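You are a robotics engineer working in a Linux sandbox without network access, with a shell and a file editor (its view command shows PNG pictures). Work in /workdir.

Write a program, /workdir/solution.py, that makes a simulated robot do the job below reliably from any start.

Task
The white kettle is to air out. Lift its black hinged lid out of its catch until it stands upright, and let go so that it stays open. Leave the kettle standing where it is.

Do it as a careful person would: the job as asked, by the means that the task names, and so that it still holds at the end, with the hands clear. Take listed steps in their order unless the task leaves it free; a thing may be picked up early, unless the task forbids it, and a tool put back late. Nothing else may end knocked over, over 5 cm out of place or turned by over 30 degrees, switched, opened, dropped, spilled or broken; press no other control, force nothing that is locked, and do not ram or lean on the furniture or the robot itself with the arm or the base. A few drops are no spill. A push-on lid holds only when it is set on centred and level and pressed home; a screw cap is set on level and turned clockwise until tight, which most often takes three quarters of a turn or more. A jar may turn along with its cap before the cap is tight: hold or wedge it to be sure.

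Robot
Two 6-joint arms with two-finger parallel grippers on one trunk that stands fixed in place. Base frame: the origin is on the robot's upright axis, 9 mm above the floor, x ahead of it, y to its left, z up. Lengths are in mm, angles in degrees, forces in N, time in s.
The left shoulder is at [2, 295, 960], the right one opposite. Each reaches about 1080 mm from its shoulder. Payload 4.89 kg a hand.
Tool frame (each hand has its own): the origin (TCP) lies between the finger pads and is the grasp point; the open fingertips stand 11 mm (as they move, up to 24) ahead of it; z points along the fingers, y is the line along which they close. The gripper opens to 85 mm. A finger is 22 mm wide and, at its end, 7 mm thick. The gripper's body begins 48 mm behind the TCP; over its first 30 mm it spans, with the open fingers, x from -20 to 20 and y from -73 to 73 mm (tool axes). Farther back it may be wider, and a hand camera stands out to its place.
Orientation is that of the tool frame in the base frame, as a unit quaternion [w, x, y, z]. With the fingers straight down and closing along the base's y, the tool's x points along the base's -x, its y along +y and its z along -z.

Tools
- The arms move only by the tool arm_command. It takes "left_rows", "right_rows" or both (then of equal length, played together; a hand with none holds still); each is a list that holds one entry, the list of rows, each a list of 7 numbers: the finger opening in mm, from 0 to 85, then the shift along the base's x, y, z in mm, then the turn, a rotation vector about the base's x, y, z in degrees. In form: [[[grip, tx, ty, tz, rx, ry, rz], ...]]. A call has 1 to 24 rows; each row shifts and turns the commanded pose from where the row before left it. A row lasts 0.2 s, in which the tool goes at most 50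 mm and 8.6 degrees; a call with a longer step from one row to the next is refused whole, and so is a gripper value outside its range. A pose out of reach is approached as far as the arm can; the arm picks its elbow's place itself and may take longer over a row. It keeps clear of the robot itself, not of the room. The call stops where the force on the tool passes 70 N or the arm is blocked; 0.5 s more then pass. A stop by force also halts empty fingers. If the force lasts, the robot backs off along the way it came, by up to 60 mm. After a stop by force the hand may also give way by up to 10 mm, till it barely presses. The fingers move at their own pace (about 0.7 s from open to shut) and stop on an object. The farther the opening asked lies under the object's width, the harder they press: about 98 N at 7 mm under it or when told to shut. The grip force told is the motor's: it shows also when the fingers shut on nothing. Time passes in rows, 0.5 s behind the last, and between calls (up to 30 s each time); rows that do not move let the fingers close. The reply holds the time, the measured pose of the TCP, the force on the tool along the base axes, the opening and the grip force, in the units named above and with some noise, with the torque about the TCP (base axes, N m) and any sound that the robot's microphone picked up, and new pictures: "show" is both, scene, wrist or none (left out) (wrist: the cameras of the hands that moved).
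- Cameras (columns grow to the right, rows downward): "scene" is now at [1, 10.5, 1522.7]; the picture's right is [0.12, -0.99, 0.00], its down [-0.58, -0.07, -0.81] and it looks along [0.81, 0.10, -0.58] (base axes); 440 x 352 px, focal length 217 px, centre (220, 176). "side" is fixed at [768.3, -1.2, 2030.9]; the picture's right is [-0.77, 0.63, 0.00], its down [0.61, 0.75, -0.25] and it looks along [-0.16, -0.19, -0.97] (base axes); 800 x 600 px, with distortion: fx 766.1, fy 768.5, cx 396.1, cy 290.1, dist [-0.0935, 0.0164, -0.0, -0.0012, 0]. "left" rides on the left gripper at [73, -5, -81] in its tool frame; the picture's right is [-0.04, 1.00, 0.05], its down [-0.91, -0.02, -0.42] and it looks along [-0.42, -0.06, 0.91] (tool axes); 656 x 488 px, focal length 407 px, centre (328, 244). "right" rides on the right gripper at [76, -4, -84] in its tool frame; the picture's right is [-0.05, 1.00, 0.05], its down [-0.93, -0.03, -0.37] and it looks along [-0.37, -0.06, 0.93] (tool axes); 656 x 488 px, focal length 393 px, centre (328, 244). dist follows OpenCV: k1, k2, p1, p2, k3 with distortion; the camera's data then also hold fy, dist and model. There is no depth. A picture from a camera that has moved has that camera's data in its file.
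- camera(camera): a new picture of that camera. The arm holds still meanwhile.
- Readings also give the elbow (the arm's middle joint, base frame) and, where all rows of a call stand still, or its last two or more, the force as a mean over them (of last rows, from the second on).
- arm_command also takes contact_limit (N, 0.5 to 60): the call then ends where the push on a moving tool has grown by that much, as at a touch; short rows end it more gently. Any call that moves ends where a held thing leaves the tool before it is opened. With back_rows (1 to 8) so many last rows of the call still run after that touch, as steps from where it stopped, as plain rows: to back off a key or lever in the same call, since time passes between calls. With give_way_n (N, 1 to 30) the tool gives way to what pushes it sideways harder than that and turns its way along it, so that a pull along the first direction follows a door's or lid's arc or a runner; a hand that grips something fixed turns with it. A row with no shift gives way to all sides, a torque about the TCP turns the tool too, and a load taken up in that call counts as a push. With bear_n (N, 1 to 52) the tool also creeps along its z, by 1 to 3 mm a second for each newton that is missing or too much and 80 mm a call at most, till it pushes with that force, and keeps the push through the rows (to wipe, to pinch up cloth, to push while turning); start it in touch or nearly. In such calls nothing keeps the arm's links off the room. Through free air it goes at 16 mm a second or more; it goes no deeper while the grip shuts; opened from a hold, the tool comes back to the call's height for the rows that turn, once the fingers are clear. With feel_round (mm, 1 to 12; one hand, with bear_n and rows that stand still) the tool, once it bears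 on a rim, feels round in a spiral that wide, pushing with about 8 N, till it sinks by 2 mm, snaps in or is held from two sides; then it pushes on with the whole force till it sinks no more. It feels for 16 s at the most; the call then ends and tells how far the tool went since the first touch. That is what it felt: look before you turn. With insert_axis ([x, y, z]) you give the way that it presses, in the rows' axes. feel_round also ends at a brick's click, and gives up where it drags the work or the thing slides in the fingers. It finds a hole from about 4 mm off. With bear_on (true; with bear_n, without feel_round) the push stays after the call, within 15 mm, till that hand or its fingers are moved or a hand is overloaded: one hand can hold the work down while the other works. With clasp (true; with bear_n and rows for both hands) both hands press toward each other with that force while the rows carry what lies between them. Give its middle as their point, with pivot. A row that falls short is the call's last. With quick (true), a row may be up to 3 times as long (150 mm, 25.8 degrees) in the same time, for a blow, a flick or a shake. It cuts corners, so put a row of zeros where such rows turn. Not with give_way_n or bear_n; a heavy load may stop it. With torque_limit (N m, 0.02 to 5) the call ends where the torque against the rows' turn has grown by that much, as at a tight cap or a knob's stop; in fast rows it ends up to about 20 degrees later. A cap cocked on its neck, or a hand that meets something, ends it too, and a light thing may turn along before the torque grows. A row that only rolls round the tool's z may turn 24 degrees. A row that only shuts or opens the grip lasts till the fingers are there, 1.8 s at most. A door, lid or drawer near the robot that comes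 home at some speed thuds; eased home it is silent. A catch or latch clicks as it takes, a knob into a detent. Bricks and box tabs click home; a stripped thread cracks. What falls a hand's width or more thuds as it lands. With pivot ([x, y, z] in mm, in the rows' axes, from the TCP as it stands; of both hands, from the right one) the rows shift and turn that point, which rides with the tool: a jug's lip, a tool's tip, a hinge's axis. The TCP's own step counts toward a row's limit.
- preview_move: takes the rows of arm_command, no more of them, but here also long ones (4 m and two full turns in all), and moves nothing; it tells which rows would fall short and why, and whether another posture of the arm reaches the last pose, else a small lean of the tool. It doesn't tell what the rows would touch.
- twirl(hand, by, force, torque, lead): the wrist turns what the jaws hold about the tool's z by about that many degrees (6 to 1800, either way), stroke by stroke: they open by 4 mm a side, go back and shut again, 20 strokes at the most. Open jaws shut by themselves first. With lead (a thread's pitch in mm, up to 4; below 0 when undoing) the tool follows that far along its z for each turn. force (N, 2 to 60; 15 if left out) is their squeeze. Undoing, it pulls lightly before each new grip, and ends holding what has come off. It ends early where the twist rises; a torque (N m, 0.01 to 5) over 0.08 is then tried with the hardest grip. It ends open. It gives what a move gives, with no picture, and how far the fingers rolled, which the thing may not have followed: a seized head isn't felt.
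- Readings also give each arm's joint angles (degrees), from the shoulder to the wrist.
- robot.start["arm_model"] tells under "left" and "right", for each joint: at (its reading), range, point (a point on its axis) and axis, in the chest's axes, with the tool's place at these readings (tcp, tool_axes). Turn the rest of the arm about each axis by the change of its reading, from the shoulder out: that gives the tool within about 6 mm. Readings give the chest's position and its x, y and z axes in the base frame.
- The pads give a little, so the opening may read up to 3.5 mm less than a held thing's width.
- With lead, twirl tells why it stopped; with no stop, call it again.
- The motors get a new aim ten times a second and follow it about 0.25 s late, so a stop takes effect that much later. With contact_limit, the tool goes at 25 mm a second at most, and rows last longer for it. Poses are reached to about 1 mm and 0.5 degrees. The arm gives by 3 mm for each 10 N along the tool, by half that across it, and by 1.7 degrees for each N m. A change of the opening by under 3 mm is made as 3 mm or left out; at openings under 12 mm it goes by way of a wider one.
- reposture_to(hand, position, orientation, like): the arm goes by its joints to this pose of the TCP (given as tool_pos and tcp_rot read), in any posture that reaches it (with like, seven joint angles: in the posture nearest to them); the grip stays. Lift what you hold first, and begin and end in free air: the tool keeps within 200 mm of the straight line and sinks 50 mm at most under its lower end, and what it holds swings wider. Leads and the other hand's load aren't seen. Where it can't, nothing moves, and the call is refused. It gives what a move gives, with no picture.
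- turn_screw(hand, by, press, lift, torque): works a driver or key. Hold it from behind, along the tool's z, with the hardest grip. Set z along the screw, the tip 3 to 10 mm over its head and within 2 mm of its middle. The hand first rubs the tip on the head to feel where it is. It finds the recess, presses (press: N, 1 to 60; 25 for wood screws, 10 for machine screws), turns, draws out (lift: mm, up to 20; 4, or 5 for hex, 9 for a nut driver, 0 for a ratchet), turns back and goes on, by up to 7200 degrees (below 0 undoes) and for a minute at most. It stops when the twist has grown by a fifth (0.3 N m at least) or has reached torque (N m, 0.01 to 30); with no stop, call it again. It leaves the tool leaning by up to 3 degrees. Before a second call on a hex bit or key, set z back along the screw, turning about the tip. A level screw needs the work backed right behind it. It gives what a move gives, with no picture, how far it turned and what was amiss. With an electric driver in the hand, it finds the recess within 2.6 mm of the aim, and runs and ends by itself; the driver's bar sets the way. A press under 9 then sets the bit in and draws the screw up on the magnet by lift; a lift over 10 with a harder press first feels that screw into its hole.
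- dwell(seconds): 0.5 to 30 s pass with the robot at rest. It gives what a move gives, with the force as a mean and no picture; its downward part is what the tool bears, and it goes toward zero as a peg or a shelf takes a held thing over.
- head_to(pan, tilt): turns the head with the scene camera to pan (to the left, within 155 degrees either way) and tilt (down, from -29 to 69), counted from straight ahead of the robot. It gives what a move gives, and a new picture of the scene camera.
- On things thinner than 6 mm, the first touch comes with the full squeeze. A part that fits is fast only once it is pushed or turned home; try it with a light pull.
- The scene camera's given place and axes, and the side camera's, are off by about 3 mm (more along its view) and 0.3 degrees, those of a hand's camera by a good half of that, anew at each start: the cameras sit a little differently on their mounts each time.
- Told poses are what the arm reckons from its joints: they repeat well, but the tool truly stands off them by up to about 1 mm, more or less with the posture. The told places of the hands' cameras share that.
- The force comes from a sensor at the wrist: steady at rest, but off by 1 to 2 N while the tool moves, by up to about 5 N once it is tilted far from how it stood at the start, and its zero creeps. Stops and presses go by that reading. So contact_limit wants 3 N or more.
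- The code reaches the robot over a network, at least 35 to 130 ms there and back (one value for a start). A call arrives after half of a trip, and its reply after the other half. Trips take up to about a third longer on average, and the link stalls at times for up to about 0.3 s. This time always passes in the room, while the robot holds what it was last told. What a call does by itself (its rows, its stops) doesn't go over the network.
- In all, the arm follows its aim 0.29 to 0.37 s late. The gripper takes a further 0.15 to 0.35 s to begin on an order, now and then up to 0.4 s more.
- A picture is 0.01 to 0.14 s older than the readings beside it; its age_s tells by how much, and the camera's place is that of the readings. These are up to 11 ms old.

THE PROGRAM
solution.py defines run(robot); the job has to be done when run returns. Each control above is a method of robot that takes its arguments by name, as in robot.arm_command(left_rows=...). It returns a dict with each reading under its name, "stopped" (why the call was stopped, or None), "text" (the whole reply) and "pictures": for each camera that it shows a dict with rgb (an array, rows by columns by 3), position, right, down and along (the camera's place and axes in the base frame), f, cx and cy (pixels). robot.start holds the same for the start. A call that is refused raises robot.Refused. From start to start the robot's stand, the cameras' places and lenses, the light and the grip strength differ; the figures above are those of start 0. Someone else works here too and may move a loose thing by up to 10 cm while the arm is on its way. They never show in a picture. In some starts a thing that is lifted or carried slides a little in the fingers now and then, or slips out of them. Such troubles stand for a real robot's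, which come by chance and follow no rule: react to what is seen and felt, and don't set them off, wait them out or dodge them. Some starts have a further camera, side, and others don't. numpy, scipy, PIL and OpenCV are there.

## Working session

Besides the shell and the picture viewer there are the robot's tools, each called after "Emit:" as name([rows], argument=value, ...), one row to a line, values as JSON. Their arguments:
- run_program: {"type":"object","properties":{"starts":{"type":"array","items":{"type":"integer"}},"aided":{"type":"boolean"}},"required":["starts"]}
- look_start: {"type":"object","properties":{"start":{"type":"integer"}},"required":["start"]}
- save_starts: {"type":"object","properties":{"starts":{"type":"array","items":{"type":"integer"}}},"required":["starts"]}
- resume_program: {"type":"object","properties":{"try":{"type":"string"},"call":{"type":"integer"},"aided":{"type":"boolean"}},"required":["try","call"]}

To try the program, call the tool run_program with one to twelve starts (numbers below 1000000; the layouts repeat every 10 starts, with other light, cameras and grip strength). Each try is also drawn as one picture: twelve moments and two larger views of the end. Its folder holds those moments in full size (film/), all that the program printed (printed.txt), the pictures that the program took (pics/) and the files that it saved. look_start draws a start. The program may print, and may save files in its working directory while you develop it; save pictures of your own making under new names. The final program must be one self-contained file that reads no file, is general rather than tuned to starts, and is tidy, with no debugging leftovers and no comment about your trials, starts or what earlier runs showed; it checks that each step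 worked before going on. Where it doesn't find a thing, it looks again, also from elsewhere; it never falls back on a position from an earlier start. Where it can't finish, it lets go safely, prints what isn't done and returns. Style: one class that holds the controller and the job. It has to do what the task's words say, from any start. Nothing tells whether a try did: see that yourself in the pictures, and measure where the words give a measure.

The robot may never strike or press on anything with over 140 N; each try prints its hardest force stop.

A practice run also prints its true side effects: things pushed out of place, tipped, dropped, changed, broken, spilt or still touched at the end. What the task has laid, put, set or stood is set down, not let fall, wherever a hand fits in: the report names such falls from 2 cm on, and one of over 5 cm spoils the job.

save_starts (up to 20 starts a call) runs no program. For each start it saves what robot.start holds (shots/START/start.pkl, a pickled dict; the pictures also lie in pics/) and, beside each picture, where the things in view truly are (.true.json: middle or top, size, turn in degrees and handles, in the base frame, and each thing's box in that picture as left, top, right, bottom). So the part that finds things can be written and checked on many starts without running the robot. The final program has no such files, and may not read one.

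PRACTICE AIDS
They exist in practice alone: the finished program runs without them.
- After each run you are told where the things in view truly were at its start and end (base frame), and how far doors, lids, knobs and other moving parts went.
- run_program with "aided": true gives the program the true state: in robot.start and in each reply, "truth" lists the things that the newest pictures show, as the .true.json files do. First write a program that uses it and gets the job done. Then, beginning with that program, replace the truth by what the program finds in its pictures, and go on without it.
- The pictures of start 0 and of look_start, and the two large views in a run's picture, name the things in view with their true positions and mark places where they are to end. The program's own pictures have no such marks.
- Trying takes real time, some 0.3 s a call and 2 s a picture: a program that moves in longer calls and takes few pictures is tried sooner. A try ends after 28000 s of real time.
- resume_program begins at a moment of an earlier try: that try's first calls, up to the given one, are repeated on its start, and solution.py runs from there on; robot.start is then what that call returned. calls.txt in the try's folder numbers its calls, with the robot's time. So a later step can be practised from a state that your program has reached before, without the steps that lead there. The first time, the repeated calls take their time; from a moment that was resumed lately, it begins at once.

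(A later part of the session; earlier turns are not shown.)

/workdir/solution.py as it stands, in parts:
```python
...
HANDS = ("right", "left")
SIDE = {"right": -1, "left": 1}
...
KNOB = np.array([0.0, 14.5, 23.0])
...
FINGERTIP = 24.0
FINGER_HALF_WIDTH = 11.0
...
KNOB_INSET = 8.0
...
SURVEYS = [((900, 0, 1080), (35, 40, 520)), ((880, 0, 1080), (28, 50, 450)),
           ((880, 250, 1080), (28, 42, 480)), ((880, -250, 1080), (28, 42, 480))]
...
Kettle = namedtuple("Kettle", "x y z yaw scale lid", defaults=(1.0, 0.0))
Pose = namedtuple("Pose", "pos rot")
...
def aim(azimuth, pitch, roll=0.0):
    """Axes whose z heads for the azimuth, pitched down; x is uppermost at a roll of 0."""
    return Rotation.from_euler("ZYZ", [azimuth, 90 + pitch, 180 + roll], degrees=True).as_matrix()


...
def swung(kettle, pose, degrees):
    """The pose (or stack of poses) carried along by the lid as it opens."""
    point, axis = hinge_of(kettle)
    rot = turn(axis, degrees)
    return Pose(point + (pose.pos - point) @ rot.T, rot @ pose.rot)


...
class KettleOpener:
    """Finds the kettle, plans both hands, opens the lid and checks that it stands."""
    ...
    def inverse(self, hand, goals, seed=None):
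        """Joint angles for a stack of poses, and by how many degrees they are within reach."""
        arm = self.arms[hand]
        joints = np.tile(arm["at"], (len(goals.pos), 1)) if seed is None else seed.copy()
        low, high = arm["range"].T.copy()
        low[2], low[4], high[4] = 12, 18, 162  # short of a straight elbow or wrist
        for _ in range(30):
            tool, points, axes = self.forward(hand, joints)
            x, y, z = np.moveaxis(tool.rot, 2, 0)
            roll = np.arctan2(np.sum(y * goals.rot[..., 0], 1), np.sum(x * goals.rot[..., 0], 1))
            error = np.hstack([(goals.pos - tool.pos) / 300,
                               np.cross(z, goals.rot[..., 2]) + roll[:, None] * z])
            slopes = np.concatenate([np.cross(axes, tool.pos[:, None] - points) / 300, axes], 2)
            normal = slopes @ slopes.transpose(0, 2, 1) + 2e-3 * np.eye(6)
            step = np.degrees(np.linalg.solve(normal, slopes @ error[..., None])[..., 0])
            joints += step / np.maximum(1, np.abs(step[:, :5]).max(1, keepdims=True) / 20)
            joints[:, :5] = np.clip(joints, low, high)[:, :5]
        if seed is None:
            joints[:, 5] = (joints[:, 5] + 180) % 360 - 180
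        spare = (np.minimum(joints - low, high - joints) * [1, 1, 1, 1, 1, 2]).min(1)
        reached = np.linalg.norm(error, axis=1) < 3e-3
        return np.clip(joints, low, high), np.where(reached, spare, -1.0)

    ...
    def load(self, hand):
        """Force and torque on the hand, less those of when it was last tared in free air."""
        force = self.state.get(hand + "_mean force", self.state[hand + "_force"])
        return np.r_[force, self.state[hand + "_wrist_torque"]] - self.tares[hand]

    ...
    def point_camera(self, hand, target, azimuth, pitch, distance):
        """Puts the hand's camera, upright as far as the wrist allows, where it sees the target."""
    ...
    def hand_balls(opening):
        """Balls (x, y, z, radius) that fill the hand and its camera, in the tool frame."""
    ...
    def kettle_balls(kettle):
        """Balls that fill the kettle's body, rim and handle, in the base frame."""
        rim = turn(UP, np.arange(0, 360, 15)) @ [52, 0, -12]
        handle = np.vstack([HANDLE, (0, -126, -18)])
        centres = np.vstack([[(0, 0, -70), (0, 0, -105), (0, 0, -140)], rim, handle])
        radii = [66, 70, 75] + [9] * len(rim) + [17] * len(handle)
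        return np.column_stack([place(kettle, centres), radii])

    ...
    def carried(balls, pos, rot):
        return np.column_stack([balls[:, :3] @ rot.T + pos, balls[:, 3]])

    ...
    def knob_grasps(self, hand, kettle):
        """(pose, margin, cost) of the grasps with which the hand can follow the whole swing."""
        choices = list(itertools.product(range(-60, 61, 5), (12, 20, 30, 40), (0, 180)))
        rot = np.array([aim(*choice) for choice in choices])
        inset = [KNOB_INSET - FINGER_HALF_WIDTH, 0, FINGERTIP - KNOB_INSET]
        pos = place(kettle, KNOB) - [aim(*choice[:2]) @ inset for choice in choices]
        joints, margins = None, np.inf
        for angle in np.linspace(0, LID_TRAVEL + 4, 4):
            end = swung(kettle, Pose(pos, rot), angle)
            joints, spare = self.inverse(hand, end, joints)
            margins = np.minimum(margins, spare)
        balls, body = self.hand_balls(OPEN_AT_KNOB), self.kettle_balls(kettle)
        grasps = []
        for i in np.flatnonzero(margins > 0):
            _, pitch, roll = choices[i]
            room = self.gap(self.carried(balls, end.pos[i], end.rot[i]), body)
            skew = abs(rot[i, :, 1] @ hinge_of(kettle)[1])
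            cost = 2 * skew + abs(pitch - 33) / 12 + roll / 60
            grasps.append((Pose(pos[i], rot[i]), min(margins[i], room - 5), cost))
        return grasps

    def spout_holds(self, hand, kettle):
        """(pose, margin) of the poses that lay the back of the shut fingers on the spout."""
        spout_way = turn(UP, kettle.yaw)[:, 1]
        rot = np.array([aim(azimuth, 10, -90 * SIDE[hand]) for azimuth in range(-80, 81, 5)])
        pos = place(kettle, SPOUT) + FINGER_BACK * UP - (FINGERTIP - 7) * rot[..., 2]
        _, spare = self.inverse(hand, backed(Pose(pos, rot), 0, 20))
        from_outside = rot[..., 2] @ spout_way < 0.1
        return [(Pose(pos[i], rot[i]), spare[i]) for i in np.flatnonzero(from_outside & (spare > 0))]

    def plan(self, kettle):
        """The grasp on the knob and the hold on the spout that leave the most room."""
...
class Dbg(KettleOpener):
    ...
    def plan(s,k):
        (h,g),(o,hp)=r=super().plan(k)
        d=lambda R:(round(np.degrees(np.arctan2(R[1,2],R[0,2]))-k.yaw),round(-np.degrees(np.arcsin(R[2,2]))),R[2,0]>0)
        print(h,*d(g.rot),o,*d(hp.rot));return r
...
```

Emit:
run_program(starts=[13,1,20,26,28,25])

```text
start 13: the program ran to its end; ended at 99 s after 58 calls; force stops 0; side effects: none; picture: runs/011_start13/film.png
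truly, at the start (base frame, mm): kettle lid middle [942.0, -44.0, 1106.0], turned to -0.0 degrees (shut 0.0, open 82.0)
truly, at the end (base frame, mm): kettle lid middle [912.0, -86.0, 1164.0], turned to 81.9 degrees (shut 0.0, open 82.0); kettle middle [924.0, -68.0, 1005.0], turned -126.0 degrees; kettle switch middle [832.0, -30.0, 930.0], turned to 0.0 degrees (shut 0.0, open 14.0); mug middle [1143.0, -188.0, 1456.0], turned -149.0 degrees; mug middle [1184.0, -27.0, 1456.0], turned -60.0 degrees
truly, parts that move: kettle lid turns from 0 (shut) to 82 (open) degrees: -0 at the start, -0 to 82 on the way, 81.9 at the end; kettle switch turns from 0 (shut) to 14 (open) degrees: -0 at the start, -0 to -0 on the way, 0 at the end; dishwasher program dial turns from 0 (shut) to 240 (open) degrees: 0 at the start, 0 to 0 on the way, 0 at the end
inspect [ 939.7  -44.2 1109.5  -35.6    1.     0. ] -> [ 940.8  -43.5 1109.1  -35.6    1.     0. ]
right 16 30 True left -24 10 False
confirm [ 940.7  -43.8 1109.1  -35.7    1.     0. ] [-0.7 -0.1  1.7]
confirm [ 941.6  -43.6 1107.2  -35.7    1.     0. ] [ 3.4  0.1 20.8]

grip 22.8 78.6 [-0.7  1.7 -0.1]
[z-0 M1.2 F8 H21] [z-0 M1.5 F12 H27] [z-0 M1.5 F16 H33] [z0 M2.2 F21 H38] [z0 M2.5 F27 H43] [z19 M0.2 F10 H47] [z25 M0.0 F8 H46] 72.0[z45 M0.0 F7 H23] 73.5[z44 M0.1 F7 H23] 75.0[z44 M0.0 F7 H23] 76.5[z44 M0.0 F6 H23] 78.0[z43 M0.0 F7 H23] 79.5[z42 M0.1 F6 H23] 81.0[z42 M0.1 F6 H23] 82.5[z41 M0.7 F5 H23] 81.0[z42 M0.1 F7 H23] 
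grip 40.1 0.0 [-0.8 -1.5  0. ]
inspect [ 940.8  -43.5 1109.1  -35.6    1.     0. ] -> [ 942.   -44.3 1106.6  -35.8    1.    82. ]
Done: the lid stands open and the hands are clear.

start 1: the program ran to its end; ended at 101 s after 56 calls; force stops 0; side effects: none; picture: runs/011_start1/film.png
truly, at the start (base frame, mm): kettle lid middle [913.0, 4.0, 1107.0], turned to -0.0 degrees (shut 0.0, open 82.0)
truly, at the end (base frame, mm): kettle lid middle [921.0, -45.0, 1165.0], turned to 81.9 degrees (shut 0.0, open 82.0); kettle middle [917.0, -23.0, 1007.0], turned -82.0 degrees; kettle switch middle [825.0, -60.0, 931.0], turned to 0.0 degrees (shut 0.0, open 14.0); mug middle [1176.0, -59.0, 1457.0], turned -111.0 degrees
truly, parts that move: kettle lid turns from 0 (shut) to 82 (open) degrees: -0 at the start, -0 to 82 on the way, 81.9 at the end; kettle switch turns from 0 (shut) to 14 (open) degrees: -0 at the start, -0 to -0 on the way, 0 at the end; dishwasher program dial turns from 0 (shut) to 240 (open) degrees: 0 at the start, 0 to 0 on the way, 0 at the end
inspect [ 911.2    5.9 1108.7    8.2    1.     0. ] -> [ 910.8    7.6 1110.3    7.8    1.     0. ]
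right -13 30 True left -63 10 False
confirm [ 910.7    7.6 1110.3    7.7    1.     0. ] [-0.7 -1.7  1.6]
confirm [ 911.7    7.8 1108.9    7.8    1.     0. ] [ 2.5 -0.9 21.6]

grip 23.7 44.5 [-0.2 -2.2 -0.6]
[z1 M0.7 F9 H22] [z1 M1.6 F22 H33] [z2 M2.2 F27 H47] [z20 M0.2 F8 H50] [z24 M0.2 F7 H50] 72.0[z52 M0.0 F10 H21] 73.5[z52 M0.1 F11 H21] 75.0[z52 M-0.1 F11 H21] 76.5[z51 M0.0 F11 H21] 78.0[z50 M0.0 F11 H21] 79.5[z49 M0.2 F10 H21] 81.0[z48 M0.1 F9 H20] 82.5[z48 M-0.0 F7 H20] 84.0[z47 M0.4 F5 H21] 85.5[z47 M0.7 F9 H21] 84.0[z47 M-0.1 F7 H21] 
grip 40.0 0.0 [-0.2  0.8 -0.6]
inspect [ 910.8    7.6 1110.3    7.8    1.     0. ] -> [ 915.     5.3 1108.5    6.8    1.    82. ]
Done: the lid stands open and the hands are clear.

start 20: the program ran to its end; ended at 96 s after 53 calls; force stops 0; side effects: none; picture: runs/011_start20/film.png
truly, at the start (base frame, mm): kettle lid middle [893.0, -104.0, 1105.0], turned to -0.0 degrees (shut 0.0, open 82.0)
truly, at the end (base frame, mm): kettle lid middle [859.0, -139.0, 1163.0], turned to 82.0 degrees (shut 0.0, open 82.0); kettle middle [874.0, -124.0, 1004.0], turned -134.0 degrees; kettle switch middle [788.0, -73.0, 928.0], turned to 0.0 degrees (shut 0.0, open 14.0); mug middle [1144.0, -98.0, 1454.0], turned -83.0 degrees; sponge middle [923.0, -325.0, 923.0]; mug middle [1141.0, -265.0, 1454.0], turned -89.0 degrees
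truly, parts that move: kettle lid turns from 0 (shut) to 82 (open) degrees: -0 at the start, -0 to 82 on the way, 82 at the end; kettle switch turns from 0 (shut) to 14 (open) degrees: -0 at the start, -0 to -0 on the way, 0 at the end; dishwasher program dial turns from 0 (shut) to 240 (open) degrees: 0 at the start, 0 to 0 on the way, 0 at the end
inspect [ 895.1 -103.8 1101.3  -43.1    1.     0. ] -> [ 896.8 -102.3 1102.4  -44.2    1.     0. ]
right 14 30 True left -21 10 False
confirm [ 898.1 -102.1 1102.4  -44.5    1.     0. ] [ 1.2 -0.1  0.5]
confirm [ 896.2 -102.5 1106.1  -44.5    1.     0. ] [ 3.9  0.2 21.9]

grip 22.9 81.4 [-1.8 -1.9 -0.2]
[z4 M0.2 F2 H22] [z5 M0.0 F6 H22] [z7 M0.0 F9 H26] [z10 M-0.1 F13 H30] [z15 M0.1 F8 H29] 72.0[z44 M-0.0 F8 H24] 73.5[z44 M-0.0 F9 H24] 75.0[z44 M0.0 F7 H24] 76.5[z43 M-0.0 F8 H24] 78.0[z43 M-0.0 F8 H24] 79.5[z42 M-0.0 F8 H24] 81.0[z42 M-0.0 F9 H24] 82.5[z41 M-0.0 F9 H24] 84.0[z40 M0.9 F8 H24] 82.5[z41 M-0.0 F10 H24] 
grip 40.3 0.0 [ 0.3 -0.8 -1.7]
inspect [ 896.8 -102.3 1102.4  -44.2    1.     0. ] -> [ 896.2 -102.9 1104.4  -44.1    1.    82. ]
Done: the lid stands open and the hands are clear.

start 26: the program ran to its end; ended at 106 s after 55 calls; force stops 0; side effects: none; picture: runs/011_start26/film.png
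truly, at the start (base frame, mm): kettle lid middle [923.0, 11.0, 1121.0], turned to -0.0 degrees (shut 0.0, open 82.0)
truly, at the end (base frame, mm): kettle lid middle [953.0, -29.0, 1179.0], turned to 82.0 degrees (shut 0.0, open 82.0); kettle middle [940.0, -12.0, 1021.0], turned -53.0 degrees; kettle switch middle [877.0, -89.0, 945.0], turned to 0.0 degrees (shut 0.0, open 14.0); mug middle [1166.0, -41.0, 1471.0], turned -78.0 degrees
truly, parts that move: kettle lid turns from 0 (shut) to 82 (open) degrees: -0 at the start, -0 to 82 on the way, 82 at the end; kettle switch turns from 0 (shut) to 14 (open) degrees: -0 at the start, -0 to -0 on the way, 0 at the end; dishwasher program dial turns from 0 (shut) to 240 (open) degrees: 0 at the start, 0 to 0 on the way, 0 at the end
inspect [ 925.4   12.  1123.3   34.6    1.     0. ] -> [ 923.9   12.8 1119.8   36.2    1.     0. ]
right -11 20 False left -91 10 False
confirm [ 924.3   12.1 1119.8   36.2    1.     0. ] [-0.2  2.6  0.4]
confirm [ 922.7   11.8 1122.2   36.3    1.     0. ] [ 2.7 -0.2 21.7]

grip 23.7 36.5 [-0.5 -0.3 -0.2]
[z1 M1.0 F8 H22] [z1 M1.3 F13 H28] [z10 M0.3 F10 H36] [z14 M0.1 F2 H36] 72.0[z52 M-0.2 F3 H21] 73.5[z52 M-0.2 F3 H21] 75.0[z52 M-0.1 F3 H21] 76.5[z51 M-0.2 F4 H21] 78.0[z51 M-0.3 F5 H21] 79.5[z50 M-0.2 F4 H21] 81.0[z50 M-0.3 F4 H21] 82.5[z49 M-0.0 F4 H21] 84.0[z49 M0.3 F6 H21] 85.5[z49 M0.5 F7 H21] 84.0[z49 M-0.3 F6 H21] 
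grip 40.3 0.0 [-0.3 -0.7  0.6]
inspect [ 923.9   12.8 1119.8   36.2    1.     0. ] -> [ 922.4   12.3 1121.2   37.9    1.    82. ]
Done: the lid stands open and the hands are clear.

start 28: the program ran to its end; ended at 92 s after 54 calls; force stops 0; side effects: none; picture: runs/011_start28/film.png
truly, at the start (base frame, mm): kettle lid middle [912.0, 18.0, 1112.0], turned to -0.0 degrees (shut 0.0, open 82.0)
truly, at the end (base frame, mm): kettle lid middle [935.0, -27.0, 1169.0], turned to 81.9 degrees (shut 0.0, open 82.0); kettle middle [925.0, -7.0, 1011.0], turned -63.0 degrees; kettle switch middle [849.0, -72.0, 935.0], turned to 0.0 degrees (shut 0.0, open 14.0); mug middle [1163.0, 74.0, 1461.0], turned -55.0 degrees
truly, parts that move: kettle lid turns from 0 (shut) to 82 (open) degrees: -0 at the start, -0 to 82 on the way, 81.9 at the end; kettle switch turns from 0 (shut) to 14 (open) degrees: -0 at the start, -0 to -0 on the way, 0 at the end; dishwasher program dial turns from 0 (shut) to 240 (open) degrees: 0 at the start, 0 to 0 on the way, 0 at the end
inspect [ 910.5   21.1 1112.7   26.5    1.     0. ] -> [ 910.2   22.2 1111.9   26.2    1.     0. ]
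right -26 30 True left -81 10 False
confirm [ 910.    22.  1111.9   26.4    1.     0. ] [-3.2 -1.4 -1.1]
confirm [ 909.5   22.  1112.7   26.5    1.     0. ] [ 3.2 -1.1 22.7]

grip 23.7 85.4 [-0.  -3.   0.3]
[z4 M-0.1 F5 H23] [z6 M-0.0 F6 H24] [z8 M0.0 F8 H24] [z12 M0.1 F5 H24] 72.0[z52 M-0.0 F6 H23] 73.5[z52 M-0.1 F7 H23] 75.0[z52 M-0.1 F6 H23] 76.5[z52 M-0.1 F7 H23] 78.0[z51 M-0.1 F6 H23] 79.5[z50 M-0.1 F7 H23] 81.0[z50 M-0.1 F7 H23] 82.5[z49 M-0.1 F6 H23] 84.0[z49 M-0.1 F6 H24] 85.5[z48 M0.3 F5 H23] 87.0[z47 M0.6 F2 H23] 88.5[z47 M0.5 F5 H23] 90.0[z46 M0.4 F8 H23] 91.5[z46 M1.0 F11 H23] 90.0[z46 M-0.1 F8 H23] 
grip 40.0 0.1 [-1.1 -1.7 -0.5]
inspect [ 910.2   22.2 1111.9   26.2    1.     0. ] -> [ 912.2   21.4 1113.1   26.6    1.    82. ]
Done: the lid stands open and the hands are clear.

start 25: the program ran to its end; ended at 95 s after 53 calls; force stops 0; side effects: none; picture: runs/011_start25/film.png
truly, at the start (base frame, mm): kettle lid middle [898.0, 42.0, 1115.0], turned to -0.0 degrees (shut 0.0, open 82.0)
truly, at the end (base frame, mm): kettle lid middle [874.0, -1.0, 1173.0], turned to 82.0 degrees (shut 0.0, open 82.0); kettle middle [884.0, 18.0, 1014.0], turned -119.0 degrees; kettle switch middle [788.0, 44.0, 938.0], turned to 0.0 degrees (shut 0.0, open 14.0); sponge middle [935.0, -201.0, 933.0]
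truly, parts that move: kettle lid turns from 0 (shut) to 82 (open) degrees: -0 at the start, -0 to 82 on the way, 82 at the end; kettle switch turns from 0 (shut) to 14 (open) degrees: -0 at the start, -0 to -0 on the way, 0 at the end; dishwasher program dial turns from 0 (shut) to 240 (open) degrees: 0 at the start, 0 to 0 on the way, 0 at the end
inspect [ 896.6   45.7 1116.8  -28.5    1.     0. ] -> [ 898.3   46.5 1115.7  -29.     1.     0. ]
right 14 30 True left -26 10 False
confirm [ 898.2   46.5 1115.7  -28.8    1.     0. ] [-0.9  2.7 -2.2]
confirm [ 898.1   46.5 1115.8  -28.9    1.     0. ] [ 3.5  0.9 21.7]

grip 23.2 83.4 [-1.7 -3.6 -0.1]
[z3 M0.0 F6 H22] [z5 M0.1 F7 H22] [z7 M0.1 F9 H27] [z8 M0.1 F11 H27] [z14 M0.2 F6 H27] 72.0[z44 M0.2 F4 H22] 73.5[z44 M0.3 F4 H22] 75.0[z43 M0.3 F5 H22] 76.5[z43 M0.3 F4 H22] 78.0[z42 M0.3 F5 H22] 79.5[z42 M0.2 F4 H22] 81.0[z41 M0.3 F5 H22] 82.5[z40 M0.2 F4 H22] 84.0[z40 M0.8 F3 H22] 85.5[z40 M1.8 F4 H22] 84.0[z40 M0.4 F3 H22] 
grip 40.9 0.1 [ 1.2 -0.7  1.2]
inspect [ 898.3   46.5 1115.7  -29.     1.     0. ] -> [ 899.7   45.6 1115.3  -29.8    1.    82. ]
Done: the lid stands open and the hands are clear.
```

View /workdir/runs/011_start13/film.png

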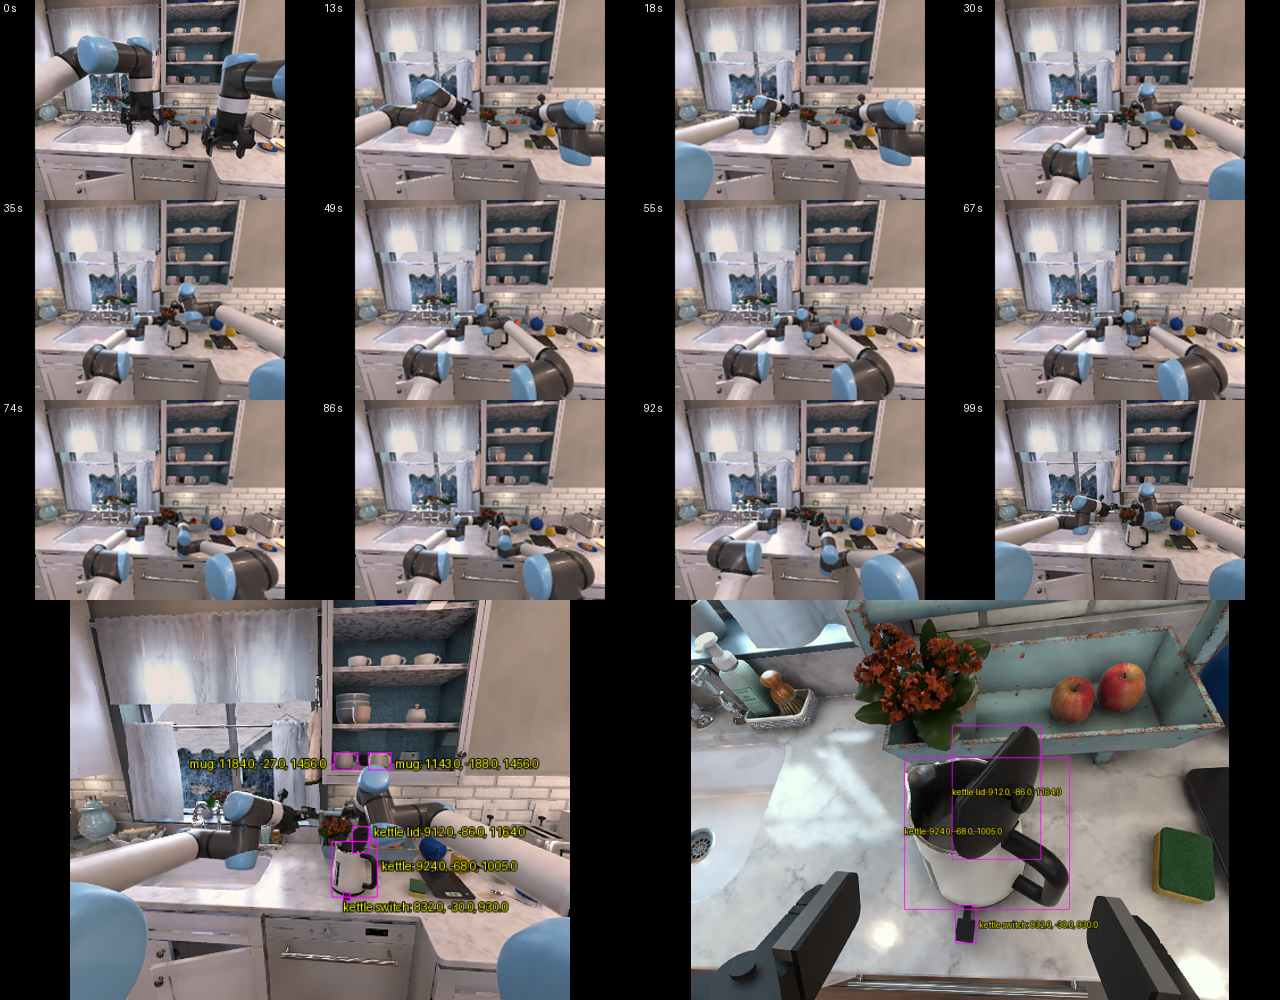

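View /workdir/runs/011_start26/film.png

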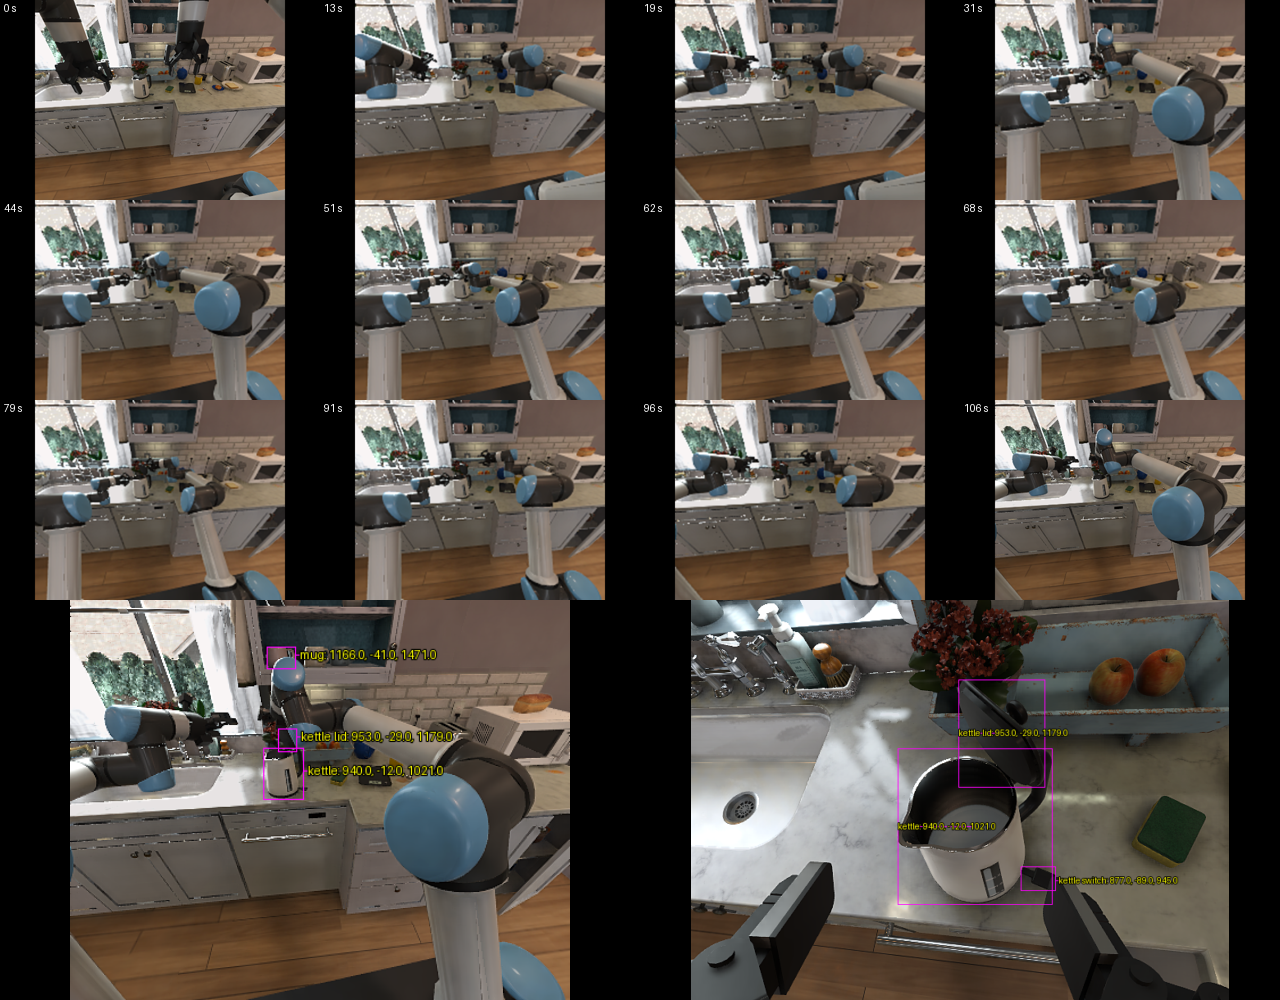

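```bash
cd /workdir; cat dev/t5.py; cat > dev/t6.py <<'E'
import sys,pickle,time;sys.path[:0]=['.']
from solution import *
class R: start=pickle.load(open('shots/0/start.pkl','rb'))
o=KettleOpener(R);o.travel=lambda h,g:None
from multiprocessing import Pool
def f(a):
    x,y,yaw=a;k=Kettle(x,y,1112,yaw)
    try:
        (h,g),(oo,hp)=o.plan(k)
        d=round(np.degrees(np.arctan2(g.rot[1,2],g.rot[0,2]))-k.yaw)
        gap=o.gap(o.carried(o.hand_balls(40),*g),o.carried(o.hand_balls(0),*hp))
        s='%s%+3d%s%2d'%(h[0],d,'u' if g.rot[2,0]>0 else 'D',gap)
    except RuntimeError:s='  ---  '
    try:
        o.point_camera('left',np.array(k[:3]),-50,42,400);o.point_camera('right',np.array(k[:3]),15,60,320);s+=' '
    except RuntimeError:s+='!'
    return s
Y=(-60,-50,-40,-20,0,20,30,40,45,50,60)
print(' '*9,*['%8d'%y for y in Y])
with Pool(4) as P:
  for x in(780,840,900,950,980,1010):
    for y in(-180,-110,0,110,180):print('%4d %4d'%(x,y),*P.map(f,[(x,y,w) for w in Y]))
for t,s in SURVEYS:
    for h in HANDS:o.point_camera(h,np.array(t),-SIDE[h]*s[0],*s[1:])
E
OMP_NUM_THREADS=1 python3 dev/t6.py; for i in 0 1 2 3 4 5 6 7 8 9; do python3 - <<E
import json,glob,numpy as np
for f in glob.glob('shots/$i/pics/*.true.json'):
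    J=json.load(open(f));J=J if isinstance(J,list) else J.get('things',J)
    T=[t for t in J if t['name']=='kettle lid']
    if T:print($i,T[0]['centre'],round(np.degrees(np.arctan2(*T[0]['axis'][1::-1]))));break
E
done
```

```text
import sys,pickle,json,time;sys.path[:0]=['.','dev']
from solution import *
import kin
assert np.allclose(aim(20,30,40),kin.frame(20,30,40))
class R: pass
for s in range(10):
    r=R();r.start=pickle.load(open(f'shots/{s}/start.pkl','rb'));o=KettleOpener(r)
    T=json.load(open(f'shots/{s}/pics/000_scene.true.json'))['things'][0];ax=T['axis']
    k=Kettle(*T['centre'],np.degrees(np.arctan2(ax[1],ax[0])),1.)
    t=time.time();(h,g),(o2,hp)=o.plan(k)
    d=lambda R:(round(np.degrees(np.arctan2(R[1,2],R[0,2]))-k.yaw),round(-np.degrees(np.arcsin(R[2,2]))),bool(R[2,0]>0))
    print(s,round(k.yaw),h,d(g.rot),d(hp.rot),round(o.gap(o.carried(o.hand_balls(40),*g),o.carried(o.hand_balls(0),*hp)),1),round(time.time()-t,1),end=' ')
    print(o.gap(o.carried(o.hand_balls(40),*swung(k,g,86)),o.kettle_balls(k)).round())
               -60      -50      -40      -20        0       20       30       40       45       50       60
 780 -180 r+15u13  r+15u14  r+15u14  r -5u14  r-15u15  r-50u13  r-50u14  r-50u14  r-40D15  r-25u15  r-25u14 
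 780 -110 r+20u12  r+15u13  r+15u14  r -5u13  r-10u14  r-25u13  r-50u14  r-50u14  r-45u14  r-35D16  r-20u14 
 780    0 r+15u12  r+15u13  r+15u14  r+15u14  r +0u13  r-20u15  r-55u14  r-50u14  r-45u14  r-40u15  r-35D11 
 780  110 r+25u12  r+20u12  r+15u13  r+15u14  r -5u13  r-15u15  r-25u13  r-45u13  r-40u14  r +0D15  r-15D14 
 780  180   ---    r+30u16  r+25u16  r+15u14  r +0u13  r-10u14  r-20u14  r-35u14  r +0D16  r +0D16  r-15D14 
 840 -180 r+15u13  r+15u14  r+15u14  r -5u14  r-15u15  r-50u13  r-50u14  r-40u15  r-20u15  r-30D12  r-20D12 
 840 -110 r+15u13  r+15u13  r+15u14  r -5u13  r-10u14  r-55u14  r-50u14  r-40u14  r-15D14  r-35D11  r-15D14 
 840    0 r+20u12  r+15u13  r+15u14  r+15u14  r -5u14  r-20u15  r-50u13  r +0D16  r-15D14  r-15D14  r-15D14 
 840  110   ---    r+30u16  r+20u15  r+15u14  r -5u13  r-15u15  r-25u13  r +0D16  r +0D16  r -5D15  r-15D14 
 840  180   ---      ---      ---    r+20u15  r +5u13  r-15u14  r-20u14  r +0D15  r -5D16  r -5D16  r-15D14 
 900 -180 r+30u 6  r+25u12  r+15u13  r -5u13  r-15u15  r-50u13  r-10D15  r-15D14  r-25D14  r-15D14  r-20D 9 
 900 -110 r+30u12  r+15u13  r+15u14  r -5u13  r-10u14  r-50u13  r +0D16  r-15D14  r-15D14  r-15D14  r-15D14 
 900    0 r+30u16  r+25u16  r+15u14  r+15u14  r -5u14  r-25u13  r-35u15  r +0D16  r-15D14  r-15D14  r-15D14 
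 900  110   ---      ---      ---    r+20u15  r +0u13  r-20u14  r-25u13  r-10D16  r-10D16  r-15D14    ---   
 900  180   ---      ---      ---    r+30u17  r+20D15  r+10D14  r +0D15  r-10D15  r-15D14    ---      ---   
 950 -180   ---      ---    r+30u 6  r+10u13  r-15u15  r +0D16  r -5D15  r-15D14  r-15D14  r-15D14    ---   
 950 -110   ---    r+30u12  r+15u13  r +0u13  r-10u14  r-35u15  r +0D16  r-15D14  r-15D14  r-15D14    ---   
 950    0   ---      ---    r+25u16  r+15u14  r -5u14  r-25u13  r +0D16  r-10D16  r-15D14    ---      ---   
 950  110   ---      ---      ---    r+25u16  r+15D14  r +0D15  r -5D15    ---      ---      ---      ---   
 950  180   ---      ---      ---      ---      ---    r +5D14    ---      ---      ---      ---      ---   
 980 -180   ---      ---      ---    r+15D13  r-10u13  r +0D15  r +0D16  r-15D14  r-15D14    ---      ---   
 980 -110   ---      ---    r+30u12  r+10u13  r-10u14  r-30u11  r +0D16  r-15D14  r-15D14    ---      ---   
 980    0   ---      ---    r+30u17  r+20u15  r +0u13  r -5D15  r -5D15  r-15D14    ---      ---      ---   
 980  110   ---      ---      ---      ---    r+20D15  r +0D15  r-10D15    ---      ---      ---      ---   
 980  180   ---      ---      ---      ---      ---      ---      ---      ---      ---      ---      ---   
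1010 -180   ---      ---      ---      ---      ---    r +0D14  r-10D14    ---      ---      ---      ---   
1010 -110   ---      ---      ---    r+15D13  r -5D13  r +0D15  r-10D15    ---      ---      ---      ---   
1010    0   ---      ---      ---    r+20u15  r+15D14  r +0D15  r-10D15    ---      ---      ---      ---   
1010  110   ---      ---      ---      ---      ---      ---      ---      ---      ---      ---      ---   
1010  180   ---      ---      ---      ---      ---      ---      ---      ---      ---      ---      ---   
0 [893.0, -104.0, 1105.0] -45
1 [913.0, 4.0, 1107.0] 7
2 [840.0, -112.0, 1109.0] -5
3 [942.0, -44.0, 1106.0] -36
4 [912.0, 84.0, 1117.0] -19
5 [898.0, 42.0, 1115.0] -29
6 [923.0, 11.0, 1121.0] 36
7 [872.0, 113.0, 1115.0] -39
8 [912.0, 18.0, 1112.0] 26
9 [904.0, 82.0, 1107.0] -6
```

```bash
cd /workdir; nproc; cat > dev/t7.py <<'E'
import sys,pickle,time;sys.path[:0]=['.']
from solution import *
np.set_printoptions(precision=0,suppress=True,linewidth=200)
class R: start=pickle.load(open('shots/0/start.pkl','rb'))
o=KettleOpener(R)
# room from handle vs delta,pitch
k=Kettle(0,0,0,0)
inset = [KNOB_INSET - FINGER_HALF_WIDTH, 0, FINGERTIP - KNOB_INSET]
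for ang,op in((86,40),(82,40),(82,32)):
  print(ang,op,np.arange(15,65,5))
  for p in(5,12,20,30,40,50,60,70):
    r=[]
    for d in range(15,65,5):
        rot=aim(d,p);g=Pose(KNOB-rot@inset,rot)
        r.append(o.gap(o.carried(o.hand_balls(op),*swung(k,g,ang)),o.kettle_balls(k)))
    print(p,np.array(r))
for k in(Kettle(920,110,1112,-42),Kettle(950,0,1112,-48),Kettle(950,110,1112,-45),Kettle(950,110,1112,42)):
    print(k)
    for h in HANDS:
        print(h,'holds',[round(np.degrees(np.arctan2(p.rot[1,2],p.rot[0,2]))-k.yaw) for p,_ in o.spout_holds(h,k)])
        G={}
        for p,m,c in o.knob_grasps(h,k):G.setdefault((round(-np.degrees(np.arcsin(p.rot[2,2]))),bool(p.rot[2,0]>0)),[]).append((round(np.degrees(np.arctan2(p.rot[1,2],p.rot[0,2]))-k.yaw),m>0))
        for q,v in sorted(G.items()):print('   ',q,v[0][0],v[-1][0],'ok',[a for a,b in v if b])
E
python3 dev/t7.py
```

```text
2
86 40 [15 20 25 30 35 40 45 50 55 60]
5 [ 26.  22.  16.  11.   4.  -2.  -9. -17. -21. -16.]
12 [ 27.  22.  16.  11.   4.  -2.  -9. -16. -19. -16.]
20 [ 27.  22.  17.  11.   3.  -4. -11. -19. -21. -15.]
30 [ 24.  19.  13.   7.   1.  -4. -11. -19. -20. -12.]
40 [ 22.  17.  13.   8.   1.  -4. -10. -12. -10.  -4.]
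50 [21. 18. 13.  8.  4.  1.  1.  2.  5. 10.]
60 [21. 17. 14. 12. 11. 11. 12. 15. 19. 23.]
70 [21. 20. 19. 19. 19. 21. 24. 27. 31. 35.]
82 40 [15 20 25 30 35 40 45 50 55 60]
5 [ 27.  23.  17.  12.   5.  -1.  -9. -17. -21. -16.]
12 [ 28.  23.  18.  12.   6.  -0.  -8. -14. -21. -16.]
20 [ 28.  24.  19.  13.   6.  -1. -10. -17. -18. -13.]
30 [ 28.  22.  17.  11.   5.  -1. -10. -17. -18. -11.]
40 [26. 21. 17. 11.  5. -1. -6. -8. -6. -1.]
50 [26. 21. 17. 12.  8.  6.  5.  6.  9. 13.]
60 [25. 22. 19. 17. 15. 15. 17. 19. 23. 27.]
70 [26. 24. 23. 23. 24. 26. 29. 32. 35. 40.]
82 32 [15 20 25 30 35 40 45 50 55 60]
5 [ 31.  26.  20.  14.   7.   0.  -8. -16. -21. -16.]
12 [ 32.  26.  21.  14.   8.   1.  -7. -14. -21. -16.]
20 [ 32.  27.  21.  14.   7.  -1. -10. -17. -18. -13.]
30 [ 30.  24.  18.  12.   6.  -1. -10. -17. -18. -11.]
40 [28. 23. 18. 12.  5. -1. -6. -8. -6. -1.]
50 [27. 23. 18. 13.  9.  6.  5.  6.  9. 13.]
60 [27. 24. 20. 18. 16. 16. 17. 20. 23. 27.]
70 [28. 26. 25. 25. 25. 27. 29. 32. 36. 40.]
Kettle(x=920, y=110, z=1112, yaw=-42, scale=1.0, lid=0.0)
right holds []
    (30, False) 42 42 ok []
    (30, True) 42 42 ok []
    (40, False) 57 77 ok []
    (40, True) 57 57 ok []
left holds [-23, -18, -13, -8, -3, 2]
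    (12, False) -18 57 ok [-18, -13, -8, -3, 2, 7, 12, 17, 22, 27, 32]
    (12, True) -18 12 ok [-18, -13, -8, -3, 2, 7, 12]
    (20, False) -18 57 ok [-18, -13, -8, -3, 2, 7, 12, 17, 22, 27, 32]
    (20, True) -18 17 ok [-18, -13, -8, -3, 2, 7, 12, 17]
    (30, False) -18 57 ok [-18, -13, -8, -3, 2, 7, 12, 17, 22, 27]
    (30, True) -18 22 ok [-18, -13, -8, -3, 2, 7, 12, 17, 22]
    (40, False) -18 57 ok [-18, -13, -8, -3, 2, 7, 12, 17, 22, 27]
    (40, True) -18 22 ok [-18, -13, -8, -3, 2, 7, 12, 17, 22]
Kettle(x=950, y=0, z=1112, yaw=-48, scale=1.0, lid=0.0)
right holds []
    (30, False) 33 68 ok []
    (30, True) 33 58 ok []
    (40, False) 38 93 ok []
    (40, True) 38 58 ok []
left holds [-17, -12, -7, -2, 3]
    (12, False) -12 38 ok [-12, -7, -2, 3, 8, 13, 18, 23, 28, 33]
    (12, True) -12 13 ok [-12, -7, -2, 3, 8, 13]
    (20, False) -12 43 ok [-12, -7, -2, 3, 8, 13, 18, 23, 28, 33]
    (20, True) -12 18 ok [-12, -7, -2, 3, 8, 13, 18]
    (30, False) -12 43 ok [-12, -7, -2, 3, 8, 13, 18, 23, 28]
    (30, True) -12 23 ok [-12, -7, -2, 3, 8, 13, 18, 23]
    (40, False) -12 38 ok [-12, -7, -2, 3, 8, 13, 18, 23, 28]
    (40, True) -12 23 ok [-12, -7, -2, 3, 8, 13, 18, 23]
Kettle(x=950, y=110, z=1112, yaw=-45, scale=1.0, lid=0.0)
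right holds []
left holds [-20, -15, -10, -5, 0, 5]
    (12, False) -15 50 ok [-15, -10, -5, 0, 5, 10, 15, 20, 25, 30]
    (12, True) -15 15 ok [-15, -10, -5, 0, 5, 10, 15]
    (20, False) -15 55 ok [-15, -10, -5, 0, 5, 10, 15, 20, 25, 30]
    (20, True) -15 20 ok [-15, -10, -5, 0, 5, 10, 15, 20]
    (30, False) -15 55 ok [-15, -10, -5, 0, 5, 10, 15, 20, 25, 30]
    (30, True) -15 25 ok [-15, -10, -5, 0, 5, 10, 15, 20, 25]
    (40, False) -15 55 ok [-15, -10, -5, 0, 5, 10, 15, 20, 25, 30]
    (40, True) -15 25 ok [-15, -10, -5, 0, 5, 10, 15, 20, 25]
Kettle(x=950, y=110, z=1112, yaw=42, scale=1.0, lid=0.0)
right holds [-42, -37, -32, -27, -22, -17, -12, -7, -2, 3]
left holds [-107, -102, -97, -92, -87, -82, -77, -72, -67, -62, -57, -52, -47, -42, -37, -32, -27, -22, -17, -12, -7, -2, 3]
```

```bash
cd /workdir; cat > dev/t8.py <<'E'
import sys,pickle,time;sys.path[:0]=['.']
import numpy as np
from multiprocessing import Pool
src=open('solution.py').read()
V={'now':src,'steep':src.replace('(12, 20, 30, 40)','(12, 20, 30, 40, 50, 60)')}
V['steep82']=V['steep'].replace('LID_TRAVEL + 4, 4','LID_TRAVEL, 4').replace('room - 5)','room - 4)')
V['wide']=V['steep82'].replace('spout_way < 0.1','spout_way < 0.35')
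V['elbow']=V['wide'].replace('= 12, 18, 162','= 5, 12, 168')
V['stage1']=V['steep'].replace('LID_TRAVEL + 4, 4','24, 2')
class R: start=pickle.load(open('shots/0/start.pkl','rb'))
O={}
for n,s in V.items():
    g={};exec(s,g);O[n]=g['KettleOpener'](R);Kettle=g['Kettle']
def f(a):
    k=Kettle(*a);r=[]
    for o in O.values():
        try:o.plan(k);r.append(1)
        except RuntimeError:r.append(0)
        if r[0]:return [1]*(len(O)+1)
    r.append(int(any(m>0 for h in('left','right') for _,m,_ in O['steep'].knob_grasps(h,k))))
    return r
rng=np.random.default_rng(0)
A=rng.uniform([835,-125,1102,-47],[955,125,1122,45],(500,4))
with Pool(2) as P:r=np.array(P.map(f,A))
print(list(V),r.mean(0),(r[:,-1]*r[:,-2]).mean())
for a,b in sorted(zip(A.round().tolist(),r.tolist()),key=lambda t:t[0][3]):
    if not b[0]:print(a,b)
E
OMP_NUM_THREADS=1 python3 dev/t8.py
```

```text
['now', 'steep', 'steep82', 'wide', 'elbow', 'stage1'] [0.984 0.984 0.988 0.988 0.988 1.    1.   ] 1.0
[900.0, 109.0, 1118.0, -47.0] [0, 0, 0, 0, 0, 1, 1]
[954.0, 50.0, 1120.0, -46.0] [0, 0, 0, 0, 0, 1, 1]
[908.0, 92.0, 1104.0, -43.0] [0, 0, 1, 1, 1, 1, 1]
[953.0, 115.0, 1102.0, -40.0] [0, 0, 0, 0, 0, 1, 1]
[939.0, 61.0, 1106.0, -39.0] [0, 0, 1, 1, 1, 1, 1]
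[944.0, 82.0, 1119.0, -37.0] [0, 0, 0, 0, 0, 1, 1]
[942.0, 104.0, 1113.0, -37.0] [0, 0, 0, 0, 0, 1, 1]
[944.0, 111.0, 1118.0, -36.0] [0, 0, 0, 0, 0, 1, 1]
```

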